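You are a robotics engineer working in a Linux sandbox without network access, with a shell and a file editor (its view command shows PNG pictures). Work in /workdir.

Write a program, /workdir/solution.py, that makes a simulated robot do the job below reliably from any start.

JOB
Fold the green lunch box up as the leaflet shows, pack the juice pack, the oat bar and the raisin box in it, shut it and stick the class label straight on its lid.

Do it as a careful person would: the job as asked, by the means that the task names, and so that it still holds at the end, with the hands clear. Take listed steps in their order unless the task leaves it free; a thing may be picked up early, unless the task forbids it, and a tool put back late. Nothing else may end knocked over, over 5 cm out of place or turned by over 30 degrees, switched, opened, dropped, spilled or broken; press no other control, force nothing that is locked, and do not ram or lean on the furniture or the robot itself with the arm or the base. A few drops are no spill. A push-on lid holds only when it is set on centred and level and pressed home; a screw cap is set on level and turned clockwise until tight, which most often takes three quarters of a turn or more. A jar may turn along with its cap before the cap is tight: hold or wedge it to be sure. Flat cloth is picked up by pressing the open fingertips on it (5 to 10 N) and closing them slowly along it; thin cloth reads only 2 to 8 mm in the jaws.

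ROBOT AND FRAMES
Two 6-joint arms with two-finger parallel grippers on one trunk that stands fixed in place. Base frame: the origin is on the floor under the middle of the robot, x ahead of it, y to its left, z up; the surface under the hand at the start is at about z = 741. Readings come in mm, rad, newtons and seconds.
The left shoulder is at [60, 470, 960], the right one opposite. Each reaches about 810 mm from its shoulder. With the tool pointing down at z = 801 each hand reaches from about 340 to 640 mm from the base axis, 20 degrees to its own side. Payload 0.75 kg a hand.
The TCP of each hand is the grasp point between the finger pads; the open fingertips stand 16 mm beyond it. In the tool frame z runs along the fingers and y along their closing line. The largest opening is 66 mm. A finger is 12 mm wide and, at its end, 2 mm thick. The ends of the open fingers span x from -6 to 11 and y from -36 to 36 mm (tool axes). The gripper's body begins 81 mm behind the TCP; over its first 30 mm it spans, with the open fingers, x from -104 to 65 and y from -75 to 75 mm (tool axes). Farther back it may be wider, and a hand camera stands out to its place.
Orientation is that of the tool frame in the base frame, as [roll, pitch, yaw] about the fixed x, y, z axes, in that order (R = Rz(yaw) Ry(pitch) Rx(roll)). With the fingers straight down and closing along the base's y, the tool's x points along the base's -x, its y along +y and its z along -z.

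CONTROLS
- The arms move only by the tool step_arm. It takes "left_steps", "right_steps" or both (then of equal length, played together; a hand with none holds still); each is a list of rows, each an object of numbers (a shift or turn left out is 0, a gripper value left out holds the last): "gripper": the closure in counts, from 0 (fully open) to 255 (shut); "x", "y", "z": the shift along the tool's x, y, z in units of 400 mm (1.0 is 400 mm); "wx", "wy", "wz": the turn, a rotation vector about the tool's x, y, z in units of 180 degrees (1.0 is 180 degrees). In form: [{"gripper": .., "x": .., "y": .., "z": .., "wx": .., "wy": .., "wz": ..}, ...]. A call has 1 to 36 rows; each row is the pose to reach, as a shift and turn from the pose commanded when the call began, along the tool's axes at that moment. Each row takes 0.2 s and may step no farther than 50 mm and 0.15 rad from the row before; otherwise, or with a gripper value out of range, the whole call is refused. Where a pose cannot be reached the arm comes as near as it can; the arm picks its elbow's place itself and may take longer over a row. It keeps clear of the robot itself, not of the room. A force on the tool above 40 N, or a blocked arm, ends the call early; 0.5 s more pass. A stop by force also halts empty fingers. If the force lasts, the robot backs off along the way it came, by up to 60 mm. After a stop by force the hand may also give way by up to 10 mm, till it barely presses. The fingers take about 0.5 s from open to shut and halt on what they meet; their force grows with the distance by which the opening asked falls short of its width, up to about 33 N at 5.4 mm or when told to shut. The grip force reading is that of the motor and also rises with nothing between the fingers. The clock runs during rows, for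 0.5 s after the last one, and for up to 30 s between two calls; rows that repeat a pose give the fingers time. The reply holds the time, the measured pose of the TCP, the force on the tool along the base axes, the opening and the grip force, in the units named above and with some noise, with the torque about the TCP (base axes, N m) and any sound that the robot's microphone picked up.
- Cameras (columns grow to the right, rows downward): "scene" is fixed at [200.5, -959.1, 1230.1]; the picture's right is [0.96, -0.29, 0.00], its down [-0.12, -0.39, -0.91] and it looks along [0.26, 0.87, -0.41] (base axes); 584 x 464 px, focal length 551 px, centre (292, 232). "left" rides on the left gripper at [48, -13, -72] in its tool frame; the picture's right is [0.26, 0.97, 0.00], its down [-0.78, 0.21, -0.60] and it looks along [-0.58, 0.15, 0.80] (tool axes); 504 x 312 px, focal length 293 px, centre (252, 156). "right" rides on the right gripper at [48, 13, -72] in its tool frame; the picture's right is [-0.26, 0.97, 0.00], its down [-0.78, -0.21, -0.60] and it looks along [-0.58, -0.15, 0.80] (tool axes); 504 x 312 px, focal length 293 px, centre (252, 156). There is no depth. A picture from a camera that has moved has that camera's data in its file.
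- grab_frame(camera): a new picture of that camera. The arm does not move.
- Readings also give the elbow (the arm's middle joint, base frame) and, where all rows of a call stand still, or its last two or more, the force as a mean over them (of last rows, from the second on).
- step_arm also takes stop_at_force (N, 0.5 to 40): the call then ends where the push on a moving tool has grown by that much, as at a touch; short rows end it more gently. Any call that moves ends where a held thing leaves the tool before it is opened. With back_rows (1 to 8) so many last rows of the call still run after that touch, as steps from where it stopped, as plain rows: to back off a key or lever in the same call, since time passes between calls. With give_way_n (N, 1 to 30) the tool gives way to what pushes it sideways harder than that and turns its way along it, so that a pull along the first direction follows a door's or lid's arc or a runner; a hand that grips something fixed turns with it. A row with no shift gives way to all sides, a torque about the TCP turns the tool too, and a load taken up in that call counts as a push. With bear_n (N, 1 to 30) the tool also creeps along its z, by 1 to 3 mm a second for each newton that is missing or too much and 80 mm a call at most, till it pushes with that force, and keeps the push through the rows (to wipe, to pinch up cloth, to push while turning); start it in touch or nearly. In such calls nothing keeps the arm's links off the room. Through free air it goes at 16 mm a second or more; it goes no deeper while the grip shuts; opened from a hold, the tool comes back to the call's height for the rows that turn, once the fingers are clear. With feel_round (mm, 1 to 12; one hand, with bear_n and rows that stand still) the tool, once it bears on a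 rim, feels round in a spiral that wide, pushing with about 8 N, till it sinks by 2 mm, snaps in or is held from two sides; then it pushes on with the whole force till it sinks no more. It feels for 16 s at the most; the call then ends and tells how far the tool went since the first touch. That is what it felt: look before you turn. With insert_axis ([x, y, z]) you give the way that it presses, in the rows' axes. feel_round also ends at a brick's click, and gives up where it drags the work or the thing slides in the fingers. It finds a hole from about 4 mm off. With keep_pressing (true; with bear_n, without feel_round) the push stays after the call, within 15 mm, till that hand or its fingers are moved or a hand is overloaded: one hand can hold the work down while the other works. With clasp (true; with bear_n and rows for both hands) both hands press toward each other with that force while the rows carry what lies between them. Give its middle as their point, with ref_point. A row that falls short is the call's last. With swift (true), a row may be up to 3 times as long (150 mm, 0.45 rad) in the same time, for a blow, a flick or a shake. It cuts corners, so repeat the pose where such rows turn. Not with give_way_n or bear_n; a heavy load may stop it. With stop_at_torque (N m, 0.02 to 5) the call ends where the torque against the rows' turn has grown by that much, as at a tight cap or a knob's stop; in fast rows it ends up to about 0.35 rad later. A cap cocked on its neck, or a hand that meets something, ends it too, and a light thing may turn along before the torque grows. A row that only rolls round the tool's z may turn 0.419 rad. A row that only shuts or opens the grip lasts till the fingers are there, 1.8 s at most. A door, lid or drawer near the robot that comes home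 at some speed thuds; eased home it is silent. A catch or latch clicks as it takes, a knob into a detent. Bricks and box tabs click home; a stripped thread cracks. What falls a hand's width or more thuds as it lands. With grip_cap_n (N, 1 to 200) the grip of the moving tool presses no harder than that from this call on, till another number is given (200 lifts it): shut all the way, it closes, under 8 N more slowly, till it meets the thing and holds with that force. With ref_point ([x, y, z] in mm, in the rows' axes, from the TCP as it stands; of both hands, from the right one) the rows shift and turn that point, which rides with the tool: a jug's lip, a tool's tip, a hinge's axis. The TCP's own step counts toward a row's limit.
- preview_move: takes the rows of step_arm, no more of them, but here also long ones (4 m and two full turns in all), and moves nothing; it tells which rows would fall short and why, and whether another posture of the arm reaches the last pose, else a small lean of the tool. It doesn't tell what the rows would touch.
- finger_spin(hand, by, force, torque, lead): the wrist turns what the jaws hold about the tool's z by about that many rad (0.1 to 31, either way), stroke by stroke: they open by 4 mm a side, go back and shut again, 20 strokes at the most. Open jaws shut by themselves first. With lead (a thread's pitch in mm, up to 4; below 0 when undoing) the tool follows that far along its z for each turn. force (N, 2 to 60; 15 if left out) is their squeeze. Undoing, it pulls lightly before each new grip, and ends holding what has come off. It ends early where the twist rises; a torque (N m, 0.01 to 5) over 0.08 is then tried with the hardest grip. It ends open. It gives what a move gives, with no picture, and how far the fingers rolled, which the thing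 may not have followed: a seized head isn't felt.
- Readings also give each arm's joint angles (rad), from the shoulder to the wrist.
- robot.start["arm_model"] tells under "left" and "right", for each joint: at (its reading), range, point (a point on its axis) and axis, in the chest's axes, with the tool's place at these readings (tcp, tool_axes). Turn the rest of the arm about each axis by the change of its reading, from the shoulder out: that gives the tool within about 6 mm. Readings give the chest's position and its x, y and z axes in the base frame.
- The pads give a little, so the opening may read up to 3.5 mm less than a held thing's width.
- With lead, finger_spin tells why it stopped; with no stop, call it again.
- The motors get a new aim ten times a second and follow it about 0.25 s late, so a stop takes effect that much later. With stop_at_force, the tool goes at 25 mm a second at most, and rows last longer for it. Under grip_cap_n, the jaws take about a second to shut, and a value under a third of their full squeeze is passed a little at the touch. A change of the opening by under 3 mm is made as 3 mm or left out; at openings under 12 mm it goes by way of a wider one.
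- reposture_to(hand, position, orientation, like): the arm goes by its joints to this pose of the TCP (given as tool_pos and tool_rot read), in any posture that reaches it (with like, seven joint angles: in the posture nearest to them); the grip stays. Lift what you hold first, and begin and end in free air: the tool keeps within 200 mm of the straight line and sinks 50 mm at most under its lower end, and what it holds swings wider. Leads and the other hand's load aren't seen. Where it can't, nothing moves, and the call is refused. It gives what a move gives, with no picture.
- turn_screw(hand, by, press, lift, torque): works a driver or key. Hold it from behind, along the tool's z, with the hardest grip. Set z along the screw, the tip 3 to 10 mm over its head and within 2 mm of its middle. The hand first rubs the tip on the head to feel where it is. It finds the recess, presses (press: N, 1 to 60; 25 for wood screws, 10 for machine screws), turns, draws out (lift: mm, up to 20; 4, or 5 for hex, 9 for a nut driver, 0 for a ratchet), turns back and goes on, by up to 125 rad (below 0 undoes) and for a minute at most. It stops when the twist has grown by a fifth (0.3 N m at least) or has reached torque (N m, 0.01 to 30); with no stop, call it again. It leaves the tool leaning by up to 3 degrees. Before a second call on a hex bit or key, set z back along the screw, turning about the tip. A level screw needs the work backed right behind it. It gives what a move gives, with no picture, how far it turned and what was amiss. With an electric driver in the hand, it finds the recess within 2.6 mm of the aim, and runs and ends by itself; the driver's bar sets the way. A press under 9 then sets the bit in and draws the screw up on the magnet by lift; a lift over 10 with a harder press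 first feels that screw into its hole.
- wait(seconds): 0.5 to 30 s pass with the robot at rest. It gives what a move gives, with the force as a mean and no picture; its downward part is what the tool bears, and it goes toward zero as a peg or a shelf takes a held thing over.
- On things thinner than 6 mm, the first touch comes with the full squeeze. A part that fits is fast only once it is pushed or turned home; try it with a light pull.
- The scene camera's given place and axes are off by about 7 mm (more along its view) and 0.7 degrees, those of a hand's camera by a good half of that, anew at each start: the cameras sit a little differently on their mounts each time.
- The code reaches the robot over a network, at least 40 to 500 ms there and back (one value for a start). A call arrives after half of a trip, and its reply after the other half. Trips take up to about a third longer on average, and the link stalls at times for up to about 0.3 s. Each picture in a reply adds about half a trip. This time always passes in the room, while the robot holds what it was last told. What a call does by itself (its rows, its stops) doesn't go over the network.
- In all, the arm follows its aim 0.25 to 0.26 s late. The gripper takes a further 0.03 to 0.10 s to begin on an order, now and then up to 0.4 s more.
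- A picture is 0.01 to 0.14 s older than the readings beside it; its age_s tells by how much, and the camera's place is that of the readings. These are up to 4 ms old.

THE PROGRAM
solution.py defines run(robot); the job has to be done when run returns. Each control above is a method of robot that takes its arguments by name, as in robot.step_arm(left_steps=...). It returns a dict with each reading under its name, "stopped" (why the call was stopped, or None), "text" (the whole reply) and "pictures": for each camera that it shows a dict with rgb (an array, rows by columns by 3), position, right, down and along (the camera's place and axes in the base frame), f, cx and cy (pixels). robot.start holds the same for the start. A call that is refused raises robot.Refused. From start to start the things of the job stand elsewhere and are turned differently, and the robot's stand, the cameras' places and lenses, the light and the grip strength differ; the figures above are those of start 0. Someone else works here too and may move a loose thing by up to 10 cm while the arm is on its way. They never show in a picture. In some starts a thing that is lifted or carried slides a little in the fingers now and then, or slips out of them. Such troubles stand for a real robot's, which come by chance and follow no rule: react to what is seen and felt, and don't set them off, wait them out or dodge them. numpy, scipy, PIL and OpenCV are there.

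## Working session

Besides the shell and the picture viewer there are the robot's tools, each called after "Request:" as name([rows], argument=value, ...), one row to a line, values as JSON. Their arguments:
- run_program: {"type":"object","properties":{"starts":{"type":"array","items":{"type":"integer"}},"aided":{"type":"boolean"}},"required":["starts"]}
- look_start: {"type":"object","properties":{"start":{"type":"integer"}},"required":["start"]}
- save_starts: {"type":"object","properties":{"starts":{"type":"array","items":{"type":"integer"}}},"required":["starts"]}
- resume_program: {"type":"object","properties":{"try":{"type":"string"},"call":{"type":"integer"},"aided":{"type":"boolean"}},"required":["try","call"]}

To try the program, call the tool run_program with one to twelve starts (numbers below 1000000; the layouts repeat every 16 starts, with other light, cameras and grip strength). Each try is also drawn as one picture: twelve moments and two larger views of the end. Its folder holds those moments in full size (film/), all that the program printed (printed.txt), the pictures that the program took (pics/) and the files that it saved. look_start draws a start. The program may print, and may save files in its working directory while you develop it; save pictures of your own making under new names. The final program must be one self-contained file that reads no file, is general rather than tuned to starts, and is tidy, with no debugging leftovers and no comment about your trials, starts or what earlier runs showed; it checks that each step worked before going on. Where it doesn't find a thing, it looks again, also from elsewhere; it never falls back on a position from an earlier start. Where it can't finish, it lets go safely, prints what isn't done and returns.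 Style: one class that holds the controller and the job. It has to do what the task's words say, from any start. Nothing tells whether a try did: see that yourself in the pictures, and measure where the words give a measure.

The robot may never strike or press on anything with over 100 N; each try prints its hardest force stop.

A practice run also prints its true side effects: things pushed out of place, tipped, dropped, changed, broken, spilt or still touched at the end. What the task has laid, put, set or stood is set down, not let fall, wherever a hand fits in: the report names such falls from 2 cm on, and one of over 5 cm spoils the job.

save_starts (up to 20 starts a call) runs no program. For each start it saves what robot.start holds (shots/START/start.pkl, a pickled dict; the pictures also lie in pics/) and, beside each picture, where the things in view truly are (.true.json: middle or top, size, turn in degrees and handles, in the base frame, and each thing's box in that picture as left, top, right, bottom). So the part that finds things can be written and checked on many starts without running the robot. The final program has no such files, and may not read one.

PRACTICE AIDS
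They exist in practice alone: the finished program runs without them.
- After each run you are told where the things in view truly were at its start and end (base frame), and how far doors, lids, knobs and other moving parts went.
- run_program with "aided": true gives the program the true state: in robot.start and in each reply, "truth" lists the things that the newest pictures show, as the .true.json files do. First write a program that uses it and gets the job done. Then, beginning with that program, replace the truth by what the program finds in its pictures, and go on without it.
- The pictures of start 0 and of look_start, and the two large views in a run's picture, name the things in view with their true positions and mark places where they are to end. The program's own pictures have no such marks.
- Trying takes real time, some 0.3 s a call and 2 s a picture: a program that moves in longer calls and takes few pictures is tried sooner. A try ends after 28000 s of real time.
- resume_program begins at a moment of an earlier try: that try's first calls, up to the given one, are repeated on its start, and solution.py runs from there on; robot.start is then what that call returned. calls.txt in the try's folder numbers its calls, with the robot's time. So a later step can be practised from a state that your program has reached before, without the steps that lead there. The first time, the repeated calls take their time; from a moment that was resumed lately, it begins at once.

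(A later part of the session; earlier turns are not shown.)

```bash
cd /workdir; cat dev/src/40_plan.py dev/src/50_survey.py dev/src/60_fold.py
```

```text
    # ---- Planning ----

    def obstacles(self, hand, without=()):
        """Points on everything but the box and this arm."""
        other = HANDS[hand == 'left']
        return self.cloud(self.room_bodies(without) + self.arm_bodies(other, self.posture(other), OPEN)
                          + [(self.pedestal, shift(SHOULDER[hand]))])

    def clearance(self, hand, q, opening, points):
        """How far the arm, with what it carries, keeps from the points, the table and itself."""
        bodies = self.arm_bodies(hand, q, opening)
        bodies += [(body, bodies[0][1] @ pose) for body, pose in self.load]
        lowest = min(apply(pose, body.corners)[:, 2].min() for body, pose in bodies)
        return min(lowest - self.state[TABLE], self.gap(bodies, points), self.gap(bodies[4:6], self.cloud(bodies[3:4])) + 5)

    def joint_rows(self, hand, start, goal):
        """Postures from start to goal, near enough to each other to be rows."""
        poses = [self.forward(hand, q) for q in np.linspace(start, goal, 9)]
        need = max(max(norm(b[:3, 3] - a[:3, 3]) / 34, norm(turn_between(a, b)) / 6.2) for a, b in zip(poses, poses[1:]))
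        return np.linspace(start, goal, int(max(8 * need, np.abs(goal - start).max() / 0.25)) + 2)[1:]

    def route(self, hand, goal, opening):
        """A clear way to a posture, through raised postures if need be."""
        start = self.aim[hand] + self.offsets(hand)
        points = np.vstack([self.obstacles(hand), self.cloud(self.box_bodies())])
        ends = [self.clearance(hand, q, opening, points) - 2 for q in (start, goal)]
        for attempt in range(60):
            vias = [q - min(0.15 * attempt, 0.6) * vec(0, 1, 0, 0, 0, 0) + (attempt > 4) * self.random.normal(0, 0.2, 6)
                    for q in (start, goal)]
            if attempt > 4:
                vias = [q + (via - q) * self.random.uniform(0.3, 1.3) for q, via in zip((start, goal), vias)]
            stops = [start] + [np.clip(via, JOINT_LOW, JOINT_HIGH) for via in vias if attempt] + [goal]
            qs = np.vstack([self.joint_rows(hand, a, b) for a, b in zip(stops, stops[1:])])
            if all(self.clearance(hand, qs[i], opening, points) > min(18, ends[0] + 3 * i, ends[1] + 3 * max(len(qs) - 2 - i, 0))
                   for i in self.random.permutation(len(qs))):
                return qs
        raise Setback('there is no clear way for the arm')

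    def travel(self, hand, goal, opening=None):
        """Takes a hand to a true posture and makes it the working hand."""
        opening = self.opening[hand] if opening is None else opening
        qs = self.route(hand, goal, opening) - self.offsets(hand)
        self.hand = hand
        self.drive(hand, qs, [opening] * len(qs))
        if np.abs(self.read_joints(hand) - qs[-1]).max() > 0.2:
            self.reposture(hand, qs[-1])

    def park(self, hand):
        goal = vec(0, -0.9, 2.45, 0, 1.0, 0)
        if np.abs(self.posture(hand) - goal).max() > 0.15:
            self.travel(hand, goal, OPEN)

    def look(self, target, toward=Z, distance=210.0, insist=4.0, hand=None, roll=None):
        """A hand camera's picture of the target, from as near to the given side as is handy."""
        hand = hand or self.hand
        sides = [unit(toward)] + [vec(cos(a) * cos(e), sin(a) * cos(e), sin(e)) for e in (78, 60, 42) for a in range(0, 360, 30)]
        cameras = np.array([frame(target + distance * side, -side, vec(1, 0.1, 0.01)) @ turn(Z, spin)
                            for side in sides for spin in range(0, 360, 30)])
        qs = self.inverse(hand, cameras @ inv(MOUNT[hand]), 1)
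        cost = norm(qs - self.posture(hand), axis=1) + insist * norm(cameras[:, :3, 2] + unit(toward), axis=1)
        if roll is not None:
            cost += 2 * np.abs(qs[:, 5] - roll)
        points = np.vstack([self.obstacles(hand), self.cloud(self.box_bodies())])
        for i in np.argsort(cost):
            if self.joint_room(qs[i:i + 1]) > 0 and self.clearance(hand, qs[i], OPEN, points) > 22:
                self.travel(hand, qs[i], OPEN)
                return self.snap(hand)
        raise Setback('there is no place to look from')

    @staticmethod
    def at_tip(pose, opening, finger=0):
        """The waypoint that puts the tip of a finger (-1 or 1), or the point between the tips, at a pose."""
        return pose @ shift(-TIP - finger * opening / 2 * Y), opening

    def stroke_is_clear(self, hand, qs, openings, things, panels):
        """The whole hand keeps off the things; all but the fingers keeps off the table and these panels."""
        return all(self.gap(self.arm_bodies(hand, qs[i], openings[i]), things) > 7 and self.clearance(hand, qs[i], None, panels) > 2
                   for i in self.random.permutation(len(qs)))

    def choose(self, make, variants, moving=(), touching=()):
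        """The hand, first posture and variant for a stroke. make(**variant) gives its legs, each a list of waypoints."""
        panels = self.cloud(self.box_bodies(without=moving) or [(self.plate, np.eye(4))])
        options = []
        for rank, variant in enumerate(variants):
            waypoints = sum(make(**variant).values(), [])
            poses, openings = self.rows(waypoints[:1] + waypoints, swing=12)
            for hand, bend in itertools.product(self.workers, (1, -1)):
                qs = self.inverse(hand, poses, bend)
                room = self.joint_room(qs)
                if room > 0:
                    cost = 0.2 * rank / len(variants) - min(room, 0.25) + 0.01 * norm(qs[0] - self.posture(hand))
                    options.append((cost, hand, qs, openings, variant))
        for _, hand, qs, openings, variant in sorted(options, key=lambda option: option[0]):
            if self.stroke_is_clear(hand, qs, openings, self.obstacles(hand, touching), panels):
                return hand, qs[0], variant
        return None

    def begin(self, make, variants, moving=(), touching=()):
        """Brings a hand to the start of a stroke, checks that the box is still there, and gives the stroke's legs."""
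        for _ in range(4):
            choice = self.choose(make, variants, moving, touching)
            if choice is None:
                raise Setback('no way')
            hand, q, self.variant = choice
            planned, opening = make(**self.variant)['enter'][0]
            self.travel(hand, q, opening)
            self.loosen(1.0, 0.5)
            if not self.observe([self.snap(hand)], scales=(2.5, 1, 1)):
                self.review()
                continue
            legs = make(**self.variant)
            if norm(legs['enter'][0][0][:3, 3] - planned[:3, 3]) < 15:
                return legs
        raise Setback('the box does not stay put')

    def review(self, doubts=(), slide=6.0):
        """Looks what a stroke has done to the box, from more sides if the first look leaves it in doubt."""
        self.loosen(slide)
        views = [self.snap('scene'), self.snap(self.hand)]
        for attempt in range(4):
            if self.observe(views, doubts):
                return
            toward = apply(turn(Z, self.state[YAW] + 50 * (-1) ** attempt), vec(0, -0.5, 1))
            hand_view = self.look(apply(self.footing(), vec(0, 20, 30)), toward, 260)
            views = [self.snap('scene'), hand_view]
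        raise Setback('the box cannot be made out')

    # ---- Finding the things ----

    def wake(self):
        """Raises both hands; this also tells exactly what pose they are commanded to."""
        for hand in HANDS:
            self.reposture(hand, self.read_joints(hand) - vec(0, 0.15, 0, 0, 0, 0))

    def find_blank(self):
        view = self.snap('scene')
        _, _, sizes, middles = cv2.connectedComponentsWithStats(np.uint8(view.vote > 0))
        self.state[:3] = self.on_level(view, middles[1 + sizes[1:, 4].argmax()], self.state[TABLE])
        self.state = self.search([view], self.state, 200, np.arange(0, 360, 10))
        return self.observe([view])

    def calibrate(self, hand):
        """Looks at the blank from many postures, which shows the arm's joint offsets."""
        home = bearing(SHOULDER[hand] - self.state[:3])
        for spot, side, rise, distance, roll in (((0, 50), 0, 65, 330, 0), ((-120, 0), 70, 45, 200, -1.2), ((-90, 140), 160, 65, 180, -2.6),
                                                 ((110, 110), 0, 80, 170, -2.6), ((130, -50), -90, 45, 180, 0), ((-110, -80), -70, 45, 170, 1.4),
                                                 ((120, 60), 90, 70, 170, 2.6), ((-120, 70), 0, 50, 170, 1.2)):
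            toward = vec(cos(home + side) * cos(rise), sin(home + side) * cos(rise), sin(rise))
            view = self.look(apply(self.footing(), vec(*spot, 0)), toward, distance, hand=hand, roll=roll)
            self.observe([view], scales=(8, 5, 2.5, 1, 1))

    # ---- Folding ----

    def across(self, name, along=0.0, flip=1, pitch=0.0, base=None):
        """Gives a maker of waypoints in the plane across a crease.

        Its point is (outward, upward) from the crease, and its lean is the direction from the
        fingertips to the wrist, counted like the crease's angle. Pitch leans the hand along the crease.
        """
        panel = self.panels[name]
        base = self.panel_poses()[panel.parent] if base is None else base
        plane = np.array([panel.out, Z])

        def waypoint(point, lean, opening, finger=0):
            back = polar(1, lean) @ plane
            origin = panel.pivot + along * panel.axis + point @ plane + 4.9 * abs(sin(pitch)) * back
            pose = frame(origin, -back * cos(pitch) - panel.axis * sin(pitch), flip * polar(1, lean + 90) @ plane)
            return self.at_tip(base @ pose, opening, finger * flip)
        return waypoint

    def carried_by(self, name):
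        return [key for key, panel in self.panels.items() if self.panels[name].index in panel.chain]

    @staticmethod
    def spring_back(peak):
        """The angle that a crease keeps of the largest that it was bent to."""
        return 0.58 * peak - 7

    def pinch_legs(self, name, tilt, squeeze=3.5, dip=1.6, **place):
        at = self.across(name, base=self.footing(), **place)
        length = 55.8 if name == 'back' else self.panels[name].length
        angle = max(self.angle(name), 0)
        slant = min(angle + dip, 16)
        lean = 90 + angle - slant
        span = length * (cos(slant) - 0.06 * sin(slant))
        heel = vec(-min(5, 0.57 * (OPEN - span)), CARD / 2)

        def held(lean):
            return at(heel, lean, span - heel[0] * sin(lean) + 4 * cos(lean) - squeeze, INNER)

        return dict(enter=[at(heel + polar(height, lean), lean, OPEN, INNER) for height in (75, 6 + length * sin(slant))],
                    touch=[at(heel + polar(1, lean), lean, OPEN, INNER)],
                    press=[at(heel, lean, OPEN, INNER)],
                    squeeze=[held(lean)],
                    lift=[held(a) for a in spread(lean, 90 + tilt, 6)],
                    leave=[at(heel, 75 + tilt, OPEN, INNER), at(heel, 60 + tilt, OPEN, INNER),
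                           at(heel + (15, 0) + polar(80, 60 + tilt), 60 + tilt, OPEN, INNER)])

    def pinch(self, name, variants):
        """Bends a flat panel up: one finger pins the card behind the crease, the other lifts the edge."""
        legs = self.begin(lambda **variant: self.pinch_legs(name, **variant), variants, self.carried_by(name))
        self.move(legs['enter'], stride=15)
        self.settle(legs['enter'][-1], 1.2)
        self.move(legs['touch'], stride=4)
        self.move(legs['press'], dwell=2, push=18)
        self.move(legs['squeeze'], dwell=1, push=18)
        try:
            self.move(legs['lift'], push=18)
        except Slipped:
            pass
        self.move(legs['leave'])
        self.state = self.bent({name: self.angle(name) + 12})
        self.review([([name], 0, 50)])

    def fold_legs(self, name, peak, flat=0, **place):
        at = self.across(name, base=self.footing(), **place)
        length = 56.0 if name == 'back' else self.panels[name].length
        angle, hold = self.angle(name), length - 17
        lean = max(angle, 36 + abs(place['pitch']) / 6)
        edge = polar(length, angle) + polar(6, lean - 90)
        rest = self.spring_back(flat or peak) + 4
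        legs = dict(enter=[at(edge + polar(out, lean), lean, opening, OUTER) for out, opening in ((45, OPEN), (12, 30), (-15, 30))],
                    grip=[at(edge + polar(-15, lean) + polar(5, lean + 90), lean, 9), at(polar(hold, lean), lean, 0)],
                    fold=[at(polar(hold, a) - (0, 2), a, 0) for a in spread(lean, peak, 6)])
        if flat:
            def back(a):
                return polar(hold, a) + polar(CARD / 2, a - 90)
            legs['turn'] = [at(back(peak), peak, 22, OUTER), at(back(peak + 5), 90, 30, OUTER)]
            legs['flatten'] = [at(back(a), 90, 34, OUTER) for a in spread(peak + 5, flat, 10)]
            legs['leave'] = [at(back(a), 90, 34, OUTER) for a in spread(flat, 75, 20)] + [at(vec(15, 110), 90, OPEN, OUTER)]
        else:
            legs['ease'] = [at(polar(hold, a), a, 0) for a in spread(peak, rest, 6)]
            legs['leave'] = [at(polar(out, rest), rest, opening) for out, opening in ((hold, 12), (hold, 24), (length + 12, 24), (length + 55, OPEN))]
        return legs

    def holds_card(self):
        if not 1.0 < self.width() < 4.2:
            raise Setback('the card is not in the fingers')

    def fold(self, name, variants):
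        """Takes a raised panel by its faces and bends it so far over that it springs back to upright."""
        legs = self.begin(lambda **variant: self.fold_legs(name, **variant), variants, self.carried_by(name))
        self.move(legs.pop('enter'), stride=12)
        self.move(legs.pop('grip'), stride=8, dwell=2)
        for leg in legs.values():
            self.move(leg)
        self.state = self.bent({name: self.spring_back(self.variant.get('flat') or self.variant['peak'])})
        self.review([([name], 10, 115)], slide=12)
```

```bash
cd /workdir; cat dev/harness.py dev/build.py dev/last_test.py dev/mock.py dev/ed.py; cat dev/ov.py dev/mont.py dev/core.py
```

```text
import builtins,pickle,base64,zlib,time,traceback
np.set_printoptions(precision=1,suppress=True,linewidth=220)
MOCK=None
_out=open('out.txt','w')
def print(*a): builtins.print(*a,file=_out,flush=True)
TN={'front':'front wall','back':'back wall','lid':'lid','flap':'tuck flap'}
for _s in SIDES:
    TN.update({f'{_s} front ear':f'{_s} front ear',f'{_s} back ear':f'{_s} back ear',f'{_s} outer':f'{_s} outer wall',f'{_s} top':f'{_s} wall top',f'{_s} inner':f'{_s} inner wall',f'{_s} wing':f'{_s} lid wing'})
def abbr(n): return ''.join(w[0] for w in n.split()) if ' ' in n else n[:2]
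class Spy:
    def __init__(s,r): s.r=r; s.start=r.start; s.Refused=r.Refused; s.n=0; s.truth={}; s.new={}; s.note(r.start); s.log=[]
    def note(s,L):
        s.new={t['name'].replace('green lunch box ',''):t for t in L.get('truth') or []}; s.truth.update(s.new)
    def __getattr__(s,name):
        def call(**k):
            L=getattr(s.r,name)(**k); s.n+=1; s.note(L)
            if name!='grab_frame':
                extra=[l for l in L['text'].split('\n') if not l.startswith(('left_','right_','t:','chest','left joints','right joints'))]
                if extra: print('  !',s.n,*extra)
            return L
        return call
KEEP=('aim','command','friction','opening','hand','things','casts','state','covariance','load','workers','table','memory')
class Dev(LunchBoxJob):
    verbose=0; cheat=False
    def __init__(s,robot):
        super().__init__(Spy(robot)); s.obs=[]; s.pics={}; s.ck={}
        if CKPT:
            d=pickle.loads(zlib.decompress(base64.b85decode(CKPT))); s.robot.n=d.pop('n'); s.robot.truth=d.pop('truth'); s.__dict__.update(d)
    def mark(s,name):
        s.ck[name]=pickle.dumps(dict({k:getattr(s,k) for k in KEEP if hasattr(s,k)},n=s.robot.n,truth=s.robot.truth)); print('== MARK',name,s.robot.n,'t',s.reply['t'],'cpu',round(time.process_time()))
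    def prepare(s,cam,pic):
        v=super().prepare(cam,pic); v.n=s.robot.n
        s.pics[v.n,cam]=dict(pic={k:x for k,x in pic.items() if k!='rgb'},reply={k:x for k,x in s.reply.items() if k not in('pictures','truth','text','arm_model')},truth=s.robot.new,state=s.state.copy())
        return v
    def brief(s,T=None):
        T=s.robot.new if T is None else T; b=T.get('green lunch box'); o=''
        if b: o='d%s %.1f t%s '%(apply(inv(s.footing()),vec(*b['centre'])-1.5*Z),wrap(b['yaw']-s.state[YAW]),b['tilt'])
        return o+' '.join('%s=%.0f'%(abbr(n),T[t]['now']) for n,t in TN.items() if t in T and abs(T[t]['now']-s.angle(n))>1.5)
    def observe(s,views,doubts=(),*a,**k):
        s.obs.append(dict(views=[(v.n,v.camera) for v in views],doubts=doubts,a=a,k=k,state=s.state.copy(),cov=s.covariance.copy(),things=pickle.dumps({n:(t.body.corners,t.pose) for n,t in s.things.items()}),casts={c:[np.median(x,0)] if x else [] for c,x in s.casts.items()},truth=dict(s.robot.truth)))
        old=s.state.copy(); ok=super().observe(views,doubts,*a,**k); T={}
        for v in views: T.update(s.pics[v.n,v.camera]['truth'])
        s.obs[-1].update(after=s.state.copy(),seen=T,ok=ok)
        print('obs%d'%(len(s.obs)-1),views[-1].n,''.join(v.camera[0] for v in views),'ok' if ok else 'FAIL','%d/%d'%s.quality[::-1],'mv %.0f %.0f'%(norm((s.state-old)[:2]),(s.state-old)[YAW]),' '.join('%s:%.0f'%(abbr(n) if n!='floor' else 'tip',s.angle(n)) for n,p in s.panels.items() if abs(s.state-old)[p.index]>2),'|',s.brief(T))
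        if s.cheat:
            for n,t in TN.items():
                if t in T and abs(T[t]['now']-s.angle(n))>3: s.state[s.panels[n].index]=T[t]['now']
        return ok
    def move(s,w,*a,**k):
        try: super().move(w,*a,**k)
        finally:
            if s.verbose:
                R=s.footing()[:3,:3]
                print('  mv',s.robot.n,'err',(apply(s.tool(),TIP)-apply(w[-1][0],TIP))@R,'F',(np.array(s.reply[s.hand+'_contact_force'])@R).round(),'w %.0f/%.1f %.0f'%(w[-1][1],s.width(),s.reply[s.hand+'_gripper_force']),s.brief())
    def true_things(s):
        T=s.robot.truth
        for n,(size,_) in FOOD.items():
            if n in T: s.things[n]=SimpleNamespace(body=solid(corners(*np.outer(size,(-.5,.5)))),pose=shift(T[n]['centre'])@turn(Z,T[n]['yaw']))
        if 'class label' in T:
            t=T['class label']; s.things['feeder']=SimpleNamespace(body=solid(corners((-60,60),(-42,102),(-75,2))),pose=shift(t['centre'])@turn(Z,t['yaw']))
def run(robot):
    j=Dev(robot)
    try: test(j)
    except Exception: print(traceback.format_exc()[-900:])
    finally:
        j.mark('end'); pickle.dump(dict(obs=j.obs,pics=j.pics,ck=j.ck),open('log.pkl','wb'))
# usage: build.py [try mark] < test.py
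import sys,glob,pickle,base64,zlib
src=''.join(open(f).read() for f in sorted(glob.glob('/workdir/dev/src/*.py')))
ck=''
if len(sys.argv)>2:
    d=glob.glob(f'/workdir/runs/{sys.argv[1]}*')[0]; b=pickle.load(open(d+'/log.pkl','rb'))['ck'][sys.argv[2]]
    ck=base64.b85encode(zlib.compress(b)).decode(); print('resume',d.split('/')[-1],pickle.loads(b)['n'])
t=sys.stdin.read(); open('/workdir/dev/last_test.py','w').write(t)
s=src+'\nCKPT=%r\n'%ck+open('/workdir/dev/harness.py').read()+t
compile(s,'s','exec'); open('/workdir/solution.py','w').write(s)
def trial(j,name,along,push=18,bias=0,**k):
    legs=j.begin(lambda **v:j.pinch_legs(name,**v),choices(tilt=[45],along=along,pitch=[0],flip=[1,-1],**{a:[b] for a,b in k.items()}),j.carried_by(name))
    j.move(legs['enter'],stride=15); j.settle(legs['enter'][-1],1.2); j.move(legs['touch'],stride=4); j.move(legs['press'],dwell=2,push=push)
    P=j.panels[name]; out=j.footing()[:3,:3]@P.out
    def st():
        T=inv(j.footing())@j.tool(); f=j.variant['flip']; a,b=(apply(T,TIP+s*f*j.width()/2*Y) for s in(1,-1))
        return '[A%.1f,%.1f Bz%.1f w%.1f f%.0f a%.0f]'%((a-P.pivot)@P.out,a[2],b[2],j.width(),j.reply[j.hand+'_gripper_force'],j.robot.truth[TN[name]]['now'])
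    o=[st()]; j.move(legs['squeeze'],dwell=1,push=push); o.append(st())
    for p,w in legs['lift'][1:4]:
        try: j.move([(shift(out*bias)@p,legs['squeeze'][0][1])],push=push)
        except Slipped: break
        o.append(st())
    print(name,push,bias,k,*o)
    j.move([(legs['press'][0][0],OPEN)]+legs['enter'][:1])
    at=j.across(name,j.variant['along'],j.variant['flip'],0,j.footing())
    j.move([at(vec(45,30),90,10),at(vec(45,0),90,10),at(vec(45,60),90,10)],stride=15)
def test(j):
    for k in (dict(dip=1.6),dict(dip=2.4),dict(dip=3.0),dict(dip=2.4,bias=4),dict(dip=2.4,push=26,squeeze=4.5),dict(dip=2.4,squeeze=2.5)): trial(j,'front',[40],**k)
    for k in (dict(dip=2.4),dict(dip=3,push=25)): trial(j,'back',[-112],**k)
# mock.py start... : runs solution.py's test on a kinematic stand-in (no physics, predictions are believed)
import sys,os,pickle,glob,json,time
os.makedirs('/tmp/mock',exist_ok=True); os.chdir('/tmp/mock')
def one(i):
    G={}; exec(compile(open('/workdir/solution.py').read(),'/workdir/solution.py','exec'),G); globals().update({k:v for k,v in G.items() if k not in('print','__builtins__')})
    J=G['LunchBoxJob']; T={}
    for f in glob.glob(f'/workdir/shots/{i%16}/pics/*.true.json'):
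        for t in json.load(open(f))['things']: T[t['name']]=t
    class R:
        class Refused(Exception): pass
        def __init__(s):
            s.start=pickle.load(open(f'/workdir/shots/{i%16}/start.pkl','rb')); s.start['truth']=list(T.values()); s.L=dict(s.start,text='t:',truth=[]); j=J(s); s.cmd=j.command; s.q=j.aim; s.pics=0
        def put(s,h):
            P=s.cmd[h]; s.L=dict(s.L,**{h+'_tool_pos':list(P[:3,3]),h+'_tool_rot':list(Rotation.from_matrix(P[:3,:3]).as_euler('xyz')),h+'_joint angles':np.insert(s.q[h]*JOINT_SIGN[h],2,0)}); return s.L
        def goto(s,h,P,near):
            s.cmd[h]=P; s.q[h]=min((J.inverse(h,[P],b)[0] for b in(1,-1)),key=lambda q:norm(q-near))
        def reposture_to(s,hand,position,orientation,like):
            P=shift(position);P[:3,:3]=Rotation.from_euler('xyz',orientation).as_matrix(); s.goto(hand,P,np.delete(like,2)*JOINT_SIGN[hand]); return s.put(hand)
        def step_arm(s,**k):
            for h in HANDS:
                B=s.cmd[h]
                for r in k.get(h+'_steps',[]):
                    P=B@shift(400*vec(r['x'],r['y'],r['z']))@turn(180*vec(r['wx'],r['wy'],r['wz']))
                    if norm(P[:3,3]-s.cmd[h][:3,3])>50 or norm(turn_between(P,s.cmd[h]))>8.59: raise s.Refused('row too long')
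                    s.goto(h,P,s.q[h]); s.L['t']=round(s.L['t']+.2,1); s.L[h+'_gripper_width']=max(s.min_w,66*(1-r['gripper']/255))
                s.put(h)
            return s.L
        min_w=2.2
        def wait(s,**k): return s.L
        def grab_frame(s,camera): s.pics+=1; return dict(pictures=s.start['pictures'])
    def observe(s,views,*a,**k):
        s.quality=(1,1)
        if not hasattr(s,'got') and not G['CKPT']: b=T['green lunch box']; s.state[:3]=vec(*b['centre'])-1.5*Z; s.state[YAW]=b['yaw']; s.got=1
        return True
    J.observe=observe; prep=J.prepare; cache={}
    J.prepare=lambda s,c,p: cache.get(c) or cache.setdefault(c,prep(s,c,p))
    r=R(); G['MOCK']=r
    if G['CKPT']:
        d=pickle.loads(zlib.decompress(base64.b85decode(G['CKPT']))); r.cmd=d['command']; r.q=d['aim']
        for h in HANDS: r.put(h)
        r.start=dict(r.L)
    t=time.time(); G['run'](r); o=open('out.txt').read().split('\n')
    print('START',i,'cpu',round(time.time()-t),'pics',r.pics); print('\n'.join(l for l in o if os.environ.get('V') or not l.startswith(('obs','  mv'))))
for i in sys.argv[1:]: one(int(i))
import re,glob
def F(n): return glob.glob(f'/workdir/dev/src/{n}*.py')[0]
def sub(n,a,b):
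    s=open(F(n)).read(); assert s.count(a)==1,(s.count(a),a); open(F(n),'w').write(s.replace(a,b))
def put(n,text):
    "replace (or append) whole methods"
    for m in re.split(r'(?m)(?<!@staticmethod\n)^(?=    (?:@staticmethod|def ))',text.strip('\n')+'\n'):
        if not m.strip(): continue
        name=re.search(r'def (\w+)',m).group(1); m=m.rstrip('\n')+'\n\n'
        for f in sorted(glob.glob('/workdir/dev/src/*.py')):
            s=open(f).read(); k=find(name,s)
            if k: open(f,'w').write(s[:k.start()]+m+s[k.end():]); break
        else: open(F(n),'a').write(m)
def find(name,s): return re.search(r'(?ms)^(    @staticmethod\n)?    def %s\(.*?(?=^    (?:@|def |# ----)|^\S|\Z)'%name,s)
def drop(*names):
    for name in names:
        for f in glob.glob('/workdir/dev/src/*.py'):
            s=open(f).read(); k=find(name,s)
            if k: open(f,'w').write(s[:k.start()]+s[k.end():])
if __name__=='__main__':
    import sys
    for name in sys.argv[1:]:
        for f in glob.glob('/workdir/dev/src/*.py'):
            k=find(name,open(f).read())
            if k: print(k.group(0),end='')
# ov.py try scale cols obs... : overlays of the logged result (r suffix: redo)
import sys; sys.path.insert(0,'/workdir/dev')
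from core import *
R=Replay(sys.argv[1]); ims=[]
for a in sys.argv[4:]:
    V=R.load(int(a.rstrip('rh')))
    if 'r' in a: print(R.j.observe(V,R.o['doubts'],*R.o['a'],**R.o['k']),R.j.quality,R.j.state[:21])
    else: R.j.state=R.o['after']
    ims+=[overlay(R.j,v,k=float(sys.argv[2])) for v in V if 'h' not in a or v.camera!='scene']
sheet(ims,int(sys.argv[3]))
import sys
from PIL import Image, ImageDraw
# usage: mont.py out cols scale rot files...
out,cols,sc,rot=sys.argv[1],int(sys.argv[2]),float(sys.argv[3]),int(sys.argv[4])
ims=[]
for f in sys.argv[5:]:
    im=Image.open(f).convert('RGB').rotate(rot,expand=True)
    im=im.resize((int(im.width*sc),int(im.height*sc)),Image.LANCZOS)
    ImageDraw.Draw(im).text((2,2),f.split('/')[-1],fill=(255,255,0))
    ims.append(im)
w=max(i.width for i in ims);h=max(i.height for i in ims)
W=Image.new('RGB',(w*min(cols,len(ims)),h*((len(ims)+cols-1)//cols)))
for k,i in enumerate(ims): W.paste(i,(w*(k%cols),h*(k//cols)))
W.save(out)
import glob,pickle,json,sys,time
SRC=''.join(open(f).read() for f in sorted(glob.glob('/workdir/dev/src/*.py')))
open('/tmp/core_all.py','w').write(SRC)
exec(compile(SRC,'/tmp/core_all.py','exec'))
np.set_printoptions(precision=2,suppress=True,linewidth=200)
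def fake(start): return LunchBoxJob(SimpleNamespace(start=start))
def overlay(j,v,state=None,k=2):
    state=j.state if state is None else state
    im=cv2.resize(np.uint8(np.clip(v.rgb,0,255))[...,::-1],None,fx=k,fy=k,interpolation=cv2.INTER_CUBIC)
    P,u,n,w,_=j.edges(v,state,j.panels)
    if len(u):
        o,c=j.match(v,u,n,1)
        for a,oo,cc in zip(u,o,c): cv2.circle(im,tuple(map(int,np.round((a+.5)*k-.5))),1,(0,255,255) if cc>.2 and abs(oo)<2 else (0,0,255),-1)
    return im
def sheet(ims,cols,out='/tmp/m.png'):
    h=max(i.shape[0] for i in ims);w=max(i.shape[1] for i in ims)
    W=np.zeros((h*((len(ims)+cols-1)//cols),w*min(cols,len(ims)),3),np.uint8)
    for k,i in enumerate(ims): W[h*(k//cols):][:i.shape[0],w*(k%cols):][:,:i.shape[1]]=i
    cv2.imwrite(out,W)
def truth(i):
    T={}
    for f in glob.glob(f'/workdir/shots/{i}/pics/*.true.json'):
        for t in json.load(open(f))['things']: T[t['name']]=t
    return T
class Replay:
    def __init__(s,name):
        s.dir=sorted(glob.glob(f'/workdir/runs/{name}*'))[-1]; s.log=pickle.load(open(s.dir+'/log.pkl','rb')); s.j=fake(next(iter(s.log['pics'].values()))['reply']); s.j.workers=list(HANDS)
    def view(s,n,cam):
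        e=s.log['pics'][n,cam]; s.j.reply=e['reply']
        F=sorted(glob.glob(s.dir+'/pics/*.png'),key=lambda f:int(f.split('/')[-1].split('_')[0])); K=list(s.log['pics']); f=F[K.index((n,cam))-len(K)]; assert cam in f.split('/')[-1]
        return s.j.prepare(cam,dict(e['pic'],rgb=cv2.imread(f)[...,::-1]))
    def load(s,k):
        o=s.o=s.log['obs'][k]; j=s.j; j.state=o['state'].copy(); j.covariance=o['cov'].copy(); j.casts={c:list(x)*5 for c,x in o['casts'].items()}
        j.things={n:SimpleNamespace(body=solid(c),pose=p) for n,(c,p) in pickle.loads(o['things']).items()}
        return [s.view(*v) for v in o['views']]
    def at(s,mark):
        d=pickle.loads(s.log['ck'][mark]); s.j.__dict__.update(d); j=s.j
        for h in HANDS: j.reply=dict(j.reply,**{h+'_joint angles':np.insert(j.aim[h]*JOINT_SIGN[h],2,0)})
        return j
```

```bash
cd /workdir; python dev/mont.py /tmp/m.png 2 1.6 0 runs/003_start11/pics/139_right.png runs/003_start11/pics/142_right.png; ls runs; cat runs/029*/out.txt | cut -c1-330 | grep -v '^obs' | head -30
```

```text
002_start11
003_start11
004_start11
005_start11
005_start8
006_start11
007_start11
008_start11
009_start11
010_start11
011_start11
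012_start11
013_start11
013_start14
014_start11
015_start11
016_start11
017_start11
018_start11
019_start11
020_start11
021_start11
022_start11
023_start11
024_start11
024_start12
025_start12
026_start12
027_start12
028_start12
029_start12
front 18 0 {'dip': 1.6} [A-4.7,3.5 Bz1.5 w66.0 f0 a0] [A-3.9,3.2 Bz1.3 w61.2 f7 a0] [A-4.0,3.9 Bz8.0 w61.0 f7 a6] [A-3.9,3.4 Bz13.3 w58.2 f0 a0] [A-3.7,3.3 Bz19.2 w58.0 f0 a0]
front 18 0 {'dip': 2.4} [A-5.0,3.3 Bz0.3 w66.0 f0 a0] [A-3.9,3.3 Bz0.6 w61.2 f4 a0] [A-3.9,3.7 Bz7.1 w61.0 f4 a6] [A-3.6,3.6 Bz13.4 w61.0 f4 a12] [A-4.0,3.6 Bz18.7 w59.0 f0 a0]
front 18 0 {'dip': 3.0} [A-4.1,3.1 Bz-0.3 w65.8 f0 a0] [A-1.7,3.5 Bz0.4 w60.5 f2 a0] [A-2.2,2.9 Bz5.7 w59.8 f0 a1] [A-1.8,3.5 Bz12.4 w59.0 f0 a1] [A-2.5,3.9 Bz18.8 w58.8 f0 a1]
front 18 4 {'dip': 2.4} [A-5.1,3.2 Bz0.2 w66.0 f0 a1] [A-4.1,3.6 Bz0.8 w61.5 f8 a1] [A-1.5,3.1 Bz6.4 w59.0 f0 a1] [A-1.9,3.0 Bz12.2 w58.5 f0 a1] [A-2.3,3.4 Bz18.2 w58.2 f0 a1]
front 26 0 {'dip': 2.4, 'squeeze': 4.5} [A-4.8,2.7 Bz-0.2 w65.8 f0 a1] [A-4.4,2.9 Bz0.3 w61.5 f9 a1] [A-4.0,3.4 Bz6.8 w61.2 f8 a7] [A-4.3,3.5 Bz13.0 w61.0 f8 a13] [A-4.4,3.6 Bz19.0 w60.5 f6 a19]
front 18 0 {'dip': 2.4, 'squeeze': 2.5} [A-3.8,3.4 Bz0.4 w66.0 f0 a3] [A-3.0,3.1 Bz0.6 w60.8 f3 a4] [A-3.5,3.6 Bz7.0 w60.5 f1 a10] [A-2.9,3.6 Bz13.4 w60.5 f2 a14] [A-2.9,3.3 Bz18.7 w58.8 f0 a4]
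back 18 0 {'dip': 2.4} [A-4.3,3.7 Bz1.2 w65.5 f0 a-0] [A-1.3,4.0 Bz1.7 w58.8 f4 a-0] [A-2.5,4.0 Bz7.4 w58.5 f3 a4] [A-2.5,3.9 Bz13.5 w58.5 f3 a9] [A-3.1,4.1 Bz19.1 w57.0 f0 a0]
back 25 0 {'dip': 3} [A-3.9,3.6 Bz0.6 w65.5 f0 a0] [A0.2,3.9 Bz1.5 w58.0 f2 a0] [A-0.6,3.8 Bz6.7 w57.0 f0 a0] [A-0.5,3.6 Bz12.3 w56.8 f0 a0] [A-1.3,3.6 Bz17.9 w56.5 f0 a0]
== MARK end 121 t 182.2 cpu 2
```

View /tmp/m.png

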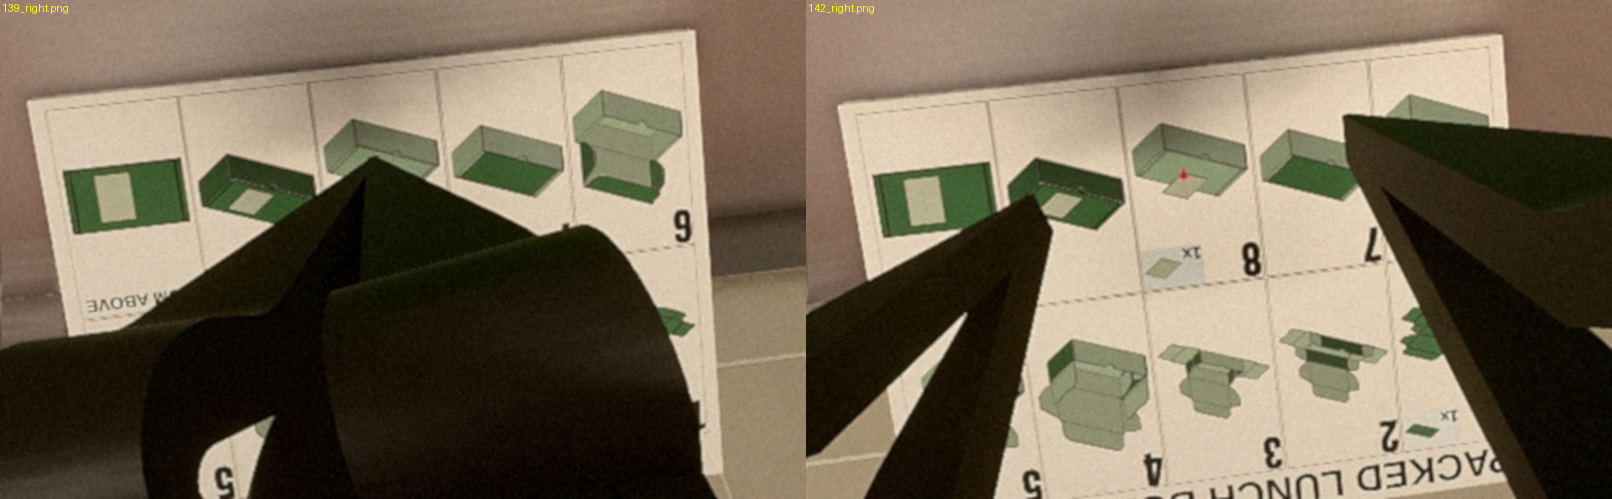

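View /workdir/start0/pics/000_scene.png

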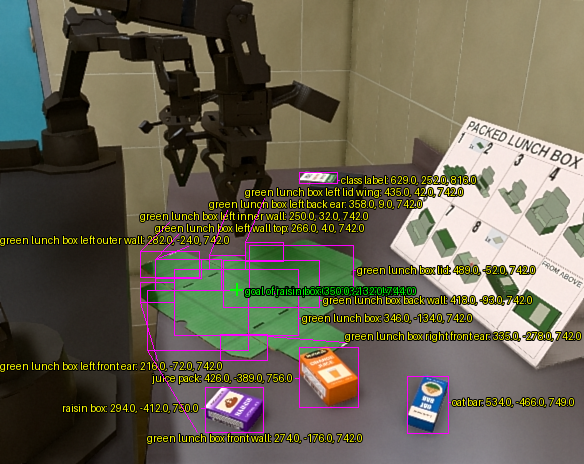

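```bash
cd /workdir/dev; python - <<'E'
from ed import *
sub('10',"list(zip(poses, openings)), 49, 8.4)","list(zip(poses, openings)),\n                                    *(1 + 2 * options.get('swift', False)) * vec(49, 8.4))")
sub('60',"squeeze=3.5, dip=1.6","squeeze=4.5, dip=2.4")
sub('60',"        at = self.across(name, base=self.footing(), **place)\n        length = 55.8 if name == 'back' else self.panels[name].length\n","        at = self.across(name, base=self.footing(), **place)\n        length = self.panels[name].length\n")
E
cd ..; python dev/build.py 025 end <<'E'
def trial(j,name,along,push=26,swing=8,tilt=50,flat=True,**k):
    legs=j.begin(lambda **v:j.pinch_legs(name,**v),choices(tilt=[tilt,40],along=along,pitch=[0,15,-15],flip=[1,-1],**{a:[b] for a,b in k.items()}),j.carried_by(name))
    j.move(legs['enter'],stride=15); j.settle(legs['enter'][-1],1.2); j.move(legs['touch'],stride=4); j.move(legs['press'],dwell=2,push=push)
    P=j.panels[name]
    def st():
        T=inv(j.footing())@j.tool(); f=j.variant['flip']; a,b=(apply(T,TIP+s*f*j.width()/2*Y) for s in(1,-1))
        return '[A%.1f,%.1f Bz%.1f w%.1f f%.0f a%.0f]'%((a-P.pivot)@P.out,a[2],b[2],j.width(),j.reply[j.hand+'_gripper_force'],j.robot.truth[TN[name]]['now'])
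    o=[st()]
    way=legs['squeeze']*3+legs['lift'][::-max(1,round(swing/6))][::-1][1:]
    try: j.move(way,swing=26,stride=100,push=push,**(dict(swift=True) if swing>8 else {}))
    except Slipped: o.append('slip')
    o.append(st()); j.move(legs['leave']); j.snap('scene')
    print(name,push,swing,j.variant,*o,'rest',j.robot.truth[TN[name]]['now'])
    at=j.across(name,j.variant['along'],j.variant['flip'],j.variant['pitch'],j.footing())
    if flat: j.move([at(vec(20,80),90,10),at(vec(30,20),90,10),at(vec(40,0),90,10),at(vec(40,0),90,10),at(vec(40,60),90,10)],stride=15)
    j.review([([name],0,50)])
def test(j):
    for name,along in (('front',[40]),('left back ear',[78,-78]),('left inner',[0])):
        for k in (dict(),dict(swing=12),dict(swing=18,dip=1.8)):
            try: trial(j,name,[a for a in along if 'ear' not in name or (a*j.panels[name].axis)[1]>0],**k)
            except Setback as e: print(name,e)
E
python dev/mock.py 12 | cut -c1-150
```

```text
resume 025_start12 23
START 12 cpu 0 pics 5
front 26 8 {'tilt': 50, 'along': 40, 'pitch': 0, 'flip': 1} [A-3.5,-8.0 Bz-10.4 w66.0 f0 a0] [A-9.9,-9.7 Bz30.4 w53.7 f0 a0] rest 0.0
 try: super().move(w,*a,**k)
         ~~~~~~~~~~~~^^^^^^^^^^
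  File "/workdir/solution.py", line 312, in move
    self.drive(hand, qs - self.offsets(hand), openings + openings[-1:] * dwell, **options)
    ~~~~~~~~~~^^^^^^^^^^^^^^^^^^^^^^^^^^^^^^^^^^^^^^^^^^^^^^^^^^^^^^^^^^^^^^^^^^^^^^^^^^^^
  File "/workdir/solution.py", line 282, in drive
    self.reply = self.robot.step_arm(**{hand + '_steps': rows}, **options)
                 ~~~~~~~~~~~~~~~~~~~^^^^^^^^^^^^^^^^^^^^^^^^^^^^^^^^^^^^^^
  File "/workdir/solution.py", line 960, in call
    L=getattr(s.r,name)(**k); s.n+=1; s.note(L)
  File "/workdir/dev/mock.py", line 24, in step_arm
    if norm(P[:3,3]-s.cmd[h][:3,3])>50 or norm(turn_between(P,s.cmd[h]))>8.59: raise s.Refused('row too long')
                                                                               ^^^^^^^^^^^^^^^^^^^^^^^^^^^^^^^
one.<locals>.R.Refused: row too long

== MARK end 47 t 17.4 cpu 1
```

```bash
cd /workdir; sed -i "s/if norm(P\[:3,3\]-s.cmd\[h\]\[:3,3\])>50 or norm(turn_between(P,s.cmd\[h\]))>8.59:/if max(norm(P[:3,3]-s.cmd[h][:3,3])\/50,norm(turn_between(P,s.cmd[h]))\/8.59)>1+2*k.get('swift',0):/" dev/mock.py; python dev/mock.py 12 | cut -c1-110
cat > dev/o.sh <<'E'
#!/bin/bash
# o.sh [pattern-to-drop] : out.txt of the latest run(s)
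n=$(ls /workdir/runs | sort | tail -1 | cut -d_ -f1)
for d in /workdir/runs/${n}_*; do echo "# $(basename $d)"; grep -Ev "${1:-^obs.* ok }" $d/out.txt | cut -c1-${W:-230}; done
E
chmod +x dev/o.sh
```

```text
START 12 cpu 1 pics 36
front 26 8 {'tilt': 50, 'along': 40, 'pitch': 0, 'flip': 1} [A-3.5,-8.0 Bz-10.4 w66.0 f0 a0] [A-9.9,-9.7 Bz30.
front 26 12 {'tilt': 50, 'along': 40, 'pitch': 0, 'flip': 1} [A-3.5,-8.0 Bz-10.4 w66.0 f0 a0] [A-9.9,-9.7 Bz30
front 26 18 {'tilt': 50, 'along': 40, 'pitch': 0, 'flip': 1, 'dip': 1.8} [A-3.7,-8.0 Bz-9.7 w66.0 f0 a0] [A-9.
left back ear 26 8 {'tilt': 50, 'along': 78, 'pitch': 0, 'flip': 1} [A3.6,-8.1 Bz-8.9 w66.0 f0 a0] [A-8.6,-9.6
left back ear 26 12 {'tilt': 50, 'along': 78, 'pitch': 0, 'flip': 1} [A3.6,-8.1 Bz-8.9 w66.0 f0 a0] [A-8.6,-9.
left back ear 26 18 {'tilt': 50, 'along': 78, 'pitch': 0, 'flip': 1, 'dip': 1.8} [A3.3,-8.1 Bz-8.2 w66.0 f0 a0
left inner 26 8 {'tilt': 50, 'along': 0, 'pitch': 15, 'flip': 1} [A0.4,-2.0 Bz-3.8 w66.0 f0 a0] [A-10.8,-5.5 B
left inner 26 12 {'tilt': 50, 'along': 0, 'pitch': 15, 'flip': 1} [A0.4,-2.0 Bz-3.8 w66.0 f0 a0] [A-10.8,-5.5 
left inner 26 18 {'tilt': 50, 'along': 0, 'pitch': 15, 'flip': 1, 'dip': 1.8} [A0.4,-2.0 Bz-3.1 w66.0 f0 a0] [
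== MARK end 158 t 97.8 cpu 2
```

Request:
resume_program(try="025_start12", call=23, aided=true)

```text
start 12: the program ran to its end; ended at 227 s after 123 calls; force stops 1, the hardest at 48 N; side effects: none; picture: runs/030_start12/film.png
truly, at the start (base frame, mm): green lunch box middle [413.0, 209.0, 737.0], turned -55.0 degrees; juice pack middle [436.0, -248.0, 750.0], turned -49.0 degrees; green lunch box inside top [416.0, 212.0, 738.0], turned -55.0 degrees; oat bar middle [576.0, -106.0, 744.0], turned 146.0 degrees; raisin box middle [448.0, -85.0, 744.0], turned 93.0 degrees; class label middle [435.0, 546.0, 811.0], turned -91.0 degrees; green lunch box left back ear middle [410.0, 353.0, 737.0], turned to 0.0 degrees (shut 90.0, open 0.0); green lunch box back wall middle [480.0, 257.0, 737.0], turned to -0.0 degrees (shut 90.0, open 0.0); green lunch box left outer wall middle [339.0, 313.0, 737.0], turned to -0.0 degrees (shut 90.0, open 0.0); green lunch box left wall top middle [320.0, 340.0, 737.0], turned to 0.0 degrees (shut 90.0, open 0.0); green lunch box left lid wing middle [484.0, 393.0, 737.0], turned to 0.0 degrees (shut 90.0, open 0.0); green lunch box lid middle [547.0, 305.0, 737.0], turned to -0.0 degrees (shut 90.0, open 0.0); green lunch box right front ear middle [415.0, 65.0, 737.0], turned to -0.0 degrees (shut 90.0, open 0.0); green lunch box left inner wall middle [302.0, 365.0, 737.0], turned to 0.0 degrees (shut 90.0, open 0.0); green lunch box left front ear middle [277.0, 259.0, 737.0], turned to -0.0 degrees (shut 90.0, open 0.0); green lunch box front wall middle [345.0, 161.0, 737.0], turned to 0.0 degrees (shut 90.0, open 0.0)
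truly, at the end (base frame, mm): green lunch box middle [437.0, 193.0, 737.0], turned -54.0 degrees; juice pack middle [436.0, -248.0, 750.0], turned -49.0 degrees; green lunch box inside top [440.0, 195.0, 738.0], turned -54.0 degrees; oat bar middle [576.0, -106.0, 744.0], turned 146.0 degrees; raisin box middle [448.0, -85.0, 744.0], turned 93.0 degrees; class label middle [435.0, 546.0, 811.0], turned -91.0 degrees; green lunch box left inner wall middle [326.0, 346.0, 748.0], turned to 25.2 degrees (shut 90.0, open 0.0); green lunch box left wall top middle [343.0, 322.0, 737.0], turned to -1.3 degrees (shut 90.0, open 0.0); green lunch box left outer wall middle [362.0, 296.0, 737.0], turned to -0.0 degrees (shut 90.0, open 0.0); green lunch box left front ear middle [303.0, 242.0, 748.0], turned to 0.3 degrees (shut 90.0, open 0.0); green lunch box left back ear middle [434.0, 336.0, 744.0], turned to 17.8 degrees (shut 90.0, open 0.0); green lunch box left lid wing middle [507.0, 377.0, 737.0], turned to 0.1 degrees (shut 90.0, open 0.0); green lunch box front wall middle [372.0, 145.0, 748.0], turned to 22.3 degrees (shut 90.0, open 0.0); green lunch box back wall middle [504.0, 242.0, 737.0], turned to -0.0 degrees (shut 90.0, open 0.0); label feeder middle [478.0, 545.0, 773.0], turned -91.0 degrees; green lunch box lid middle [570.0, 290.0, 737.0], turned to 0.4 degrees (shut 90.0, open 0.0)
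truly, parts that move: green lunch box left back ear turns from 90 (shut) to 0 (open) degrees: 0 at the start, 0 to 59.3 on the way, 17.8 at the end; green lunch box back wall turns from 90 (shut) to 0 (open) degrees: -0 at the start, -2.1 to 0.1 on the way, -0 at the end; green lunch box left outer wall turns from 90 (shut) to 0 (open) degrees: -0 at the start, -0.5 to 0.6 on the way, -0 at the end; green lunch box left wall top turns from 90 (shut) to 0 (open) degrees: 0 at the start, -1.4 to 0.5 on the way, -1.3 at the end; green lunch box left lid wing turns from 90 (shut) to 0 (open) degrees: 0 at the start, 0 to 0.1 on the way, 0.1 at the end; green lunch box lid turns from 90 (shut) to 0 (open) degrees: -0 at the start, -0.3 to 0.4 on the way, 0.4 at the end; green lunch box right front ear turns from 90 (shut) to 0 (open) degrees: -0 at the start, -0 to -0 on the way, 0 at the end; green lunch box left inner wall turns from 90 (shut) to 0 (open) degrees: 0 at the start, 0 to 72 on the way, 25.2 at the end
```

```bash
/workdir/dev/o.sh
```

```text
# 030_start12
front 26 8 {'tilt': 50, 'along': 40, 'pitch': 0, 'flip': 1} [A-5.6,3.2 Bz0.4 w66.0 f0 a0] [A-0.3,4.2 Bz42.4 w50.5 f0 a2] rest 8.2
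  ! 41 stops so far: 1, the hardest at 48 N stopped in row 7 (left hand): the force on the tool passed its limit at 48 N (the readings are from after the stop); the commanded pose is now the measured one
front stopped in row 7 (left hand): the force on the tool passed its limit at 48 N (the readings are from after the stop); the commanded pose is now the measured one
  ! 42 stops so far: 1, the hardest at 48 N
  ! 44 stops so far: 1, the hardest at 48 N
  ! 45 stops so far: 1, the hardest at 48 N
  ! 46 stops so far: 1, the hardest at 48 N
  ! 47 stops so far: 1, the hardest at 48 N
  ! 48 stops so far: 1, the hardest at 48 N
  ! 49 stops so far: 1, the hardest at 48 N
  ! 50 stops so far: 1, the hardest at 48 N
  ! 51 stops so far: 1, the hardest at 48 N stopped in row 6 (left hand): the held thing left the tool; the commanded pose is now the measured one
  ! 52 stops so far: 1, the hardest at 48 N
front 26 18 {'tilt': 50, 'along': 40, 'pitch': 0, 'flip': 1, 'dip': 1.8} [A-7.8,3.3 Bz0.3 w66.0 f0 a11] slip [A0.2,10.8 Bz45.8 w46.2 f11 a66] rest 30.5
  ! 54 stops so far: 1, the hardest at 48 N
  ! 57 stops so far: 1, the hardest at 48 N
  ! 59 stops so far: 1, the hardest at 48 N
  ! 60 stops so far: 1, the hardest at 48 N
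  ! 61 stops so far: 1, the hardest at 48 N
  ! 62 stops so far: 1, the hardest at 48 N
  ! 63 stops so far: 1, the hardest at 48 N
  ! 64 stops so far: 1, the hardest at 48 N
  ! 65 stops so far: 1, the hardest at 48 N
  ! 66 stops so far: 1, the hardest at 48 N stopped in row 12 (left hand): the held thing left the tool; the commanded pose is now the measured one
  ! 67 stops so far: 1, the hardest at 48 N
left back ear 26 8 {'tilt': 50, 'along': 78, 'pitch': 0, 'flip': 1} [A-6.7,4.2 Bz0.8 w65.5 f0 a0] slip [A-4.2,5.9 Bz41.0 w46.2 f7 a53] rest 22.9
  ! 69 stops so far: 1, the hardest at 48 N
  ! 72 stops so far: 1, the hardest at 48 N
  ! 74 stops so far: 1, the hardest at 48 N
  ! 75 stops so far: 1, the hardest at 48 N
  ! 76 stops so far: 1, the hardest at 48 N
  ! 77 stops so far: 1, the hardest at 48 N
  ! 78 stops so far: 1, the hardest at 48 N
  ! 79 stops so far: 1, the hardest at 48 N
  ! 80 stops so far: 1, the hardest at 48 N
  ! 81 stops so far: 1, the hardest at 48 N
  ! 82 stops so far: 1, the hardest at 48 N
left back ear 26 12 {'tilt': 40, 'along': 78, 'pitch': 0, 'flip': 1} [A-5.0,4.2 Bz4.4 w66.0 f0 a17] [A-3.3,5.1 Bz34.7 w46.5 f11 a59] rest 27.2
  ! 84 stops so far: 1, the hardest at 48 N
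  ! 87 stops so far: 1, the hardest at 48 N
  ! 89 stops so far: 1, the hardest at 48 N
  ! 90 stops so far: 1, the hardest at 48 N
  ! 91 stops so far: 1, the hardest at 48 N
  ! 92 stops so far: 1, the hardest at 48 N
  ! 93 stops so far: 1, the hardest at 48 N
  ! 94 stops so far: 1, the hardest at 48 N
  ! 95 stops so far: 1, the hardest at 48 N
  ! 96 stops so far: 1, the hardest at 48 N
  ! 97 stops so far: 1, the hardest at 48 N
left back ear 26 18 {'tilt': 40, 'along': 78, 'pitch': 0, 'flip': 1, 'dip': 1.8} [A-5.8,4.1 Bz7.3 w65.5 f0 a18] [A-4.5,4.8 Bz33.3 w45.2 f3 a56] rest 25.5
  ! 99 stops so far: 1, the hardest at 48 N
  ! 102 stops so far: 1, the hardest at 48 N
  ! 104 stops so far: 1, the hardest at 48 N
  ! 105 stops so far: 1, the hardest at 48 N
  ! 106 stops so far: 1, the hardest at 48 N
  ! 107 stops so far: 1, the hardest at 48 N
  ! 108 stops so far: 1, the hardest at 48 N
  ! 109 stops so far: 1, the hardest at 48 N
  ! 110 stops so far: 1, the hardest at 48 N
  ! 111 stops so far: 1, the hardest at 48 N
  ! 112 stops so far: 1, the hardest at 48 N
left inner 26 8 {'tilt': 50, 'along': 0, 'pitch': 15, 'flip': 1} [A-6.1,6.0 Bz2.4 w65.8 f0 a-0] [A-6.3,5.0 Bz45.9 w54.0 f3 a52] rest 22.4
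  ! 114 stops so far: 1, the hardest at 48 N
  ! 117 stops so far: 1, the hardest at 48 N
  ! 119 stops so far: 1, the hardest at 48 N
  ! 120 stops so far: 1, the hardest at 48 N
  ! 121 stops so far: 1, the hardest at 48 N
  ! 122 stops so far: 1, the hardest at 48 N
  ! 123 stops so far: 1, the hardest at 48 N
  ! 124 stops so far: 1, the hardest at 48 N
  ! 125 stops so far: 1, the hardest at 48 N
  ! 126 stops so far: 1, the hardest at 48 N
  ! 127 stops so far: 1, the hardest at 48 N
left inner 26 12 {'tilt': 50, 'along': 0, 'pitch': 0, 'flip': 1} [A-6.6,3.7 Bz1.6 w66.0 f0 a17] [A-4.4,3.8 Bz42.8 w51.5 f4 a72] rest 33.4
  ! 129 stops so far: 1, the hardest at 48 N
  ! 132 stops so far: 1, the hardest at 48 N
  ! 134 stops so far: 1, the hardest at 48 N
  ! 135 stops so far: 1, the hardest at 48 N
  ! 136 stops so far: 1, the hardest at 48 N
  ! 137 stops so far: 1, the hardest at 48 N
  ! 138 stops so far: 1, the hardest at 48 N
  ! 139 stops so far: 1, the hardest at 48 N
  ! 140 stops so far: 1, the hardest at 48 N
  ! 141 stops so far: 1, the hardest at 48 N
  ! 142 stops so far: 1, the hardest at 48 N
left inner 26 18 {'tilt': 50, 'along': 0, 'pitch': 0, 'flip': 1, 'dip': 1.8} [A-6.3,3.6 Bz10.4 w65.5 f0 a24] [A-3.7,4.8 Bz43.8 w51.5 f3 a70] rest 33.4
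  ! 144 stops so far: 1, the hardest at 48 N
== MARK end 146 t 226.7 cpu 6
```

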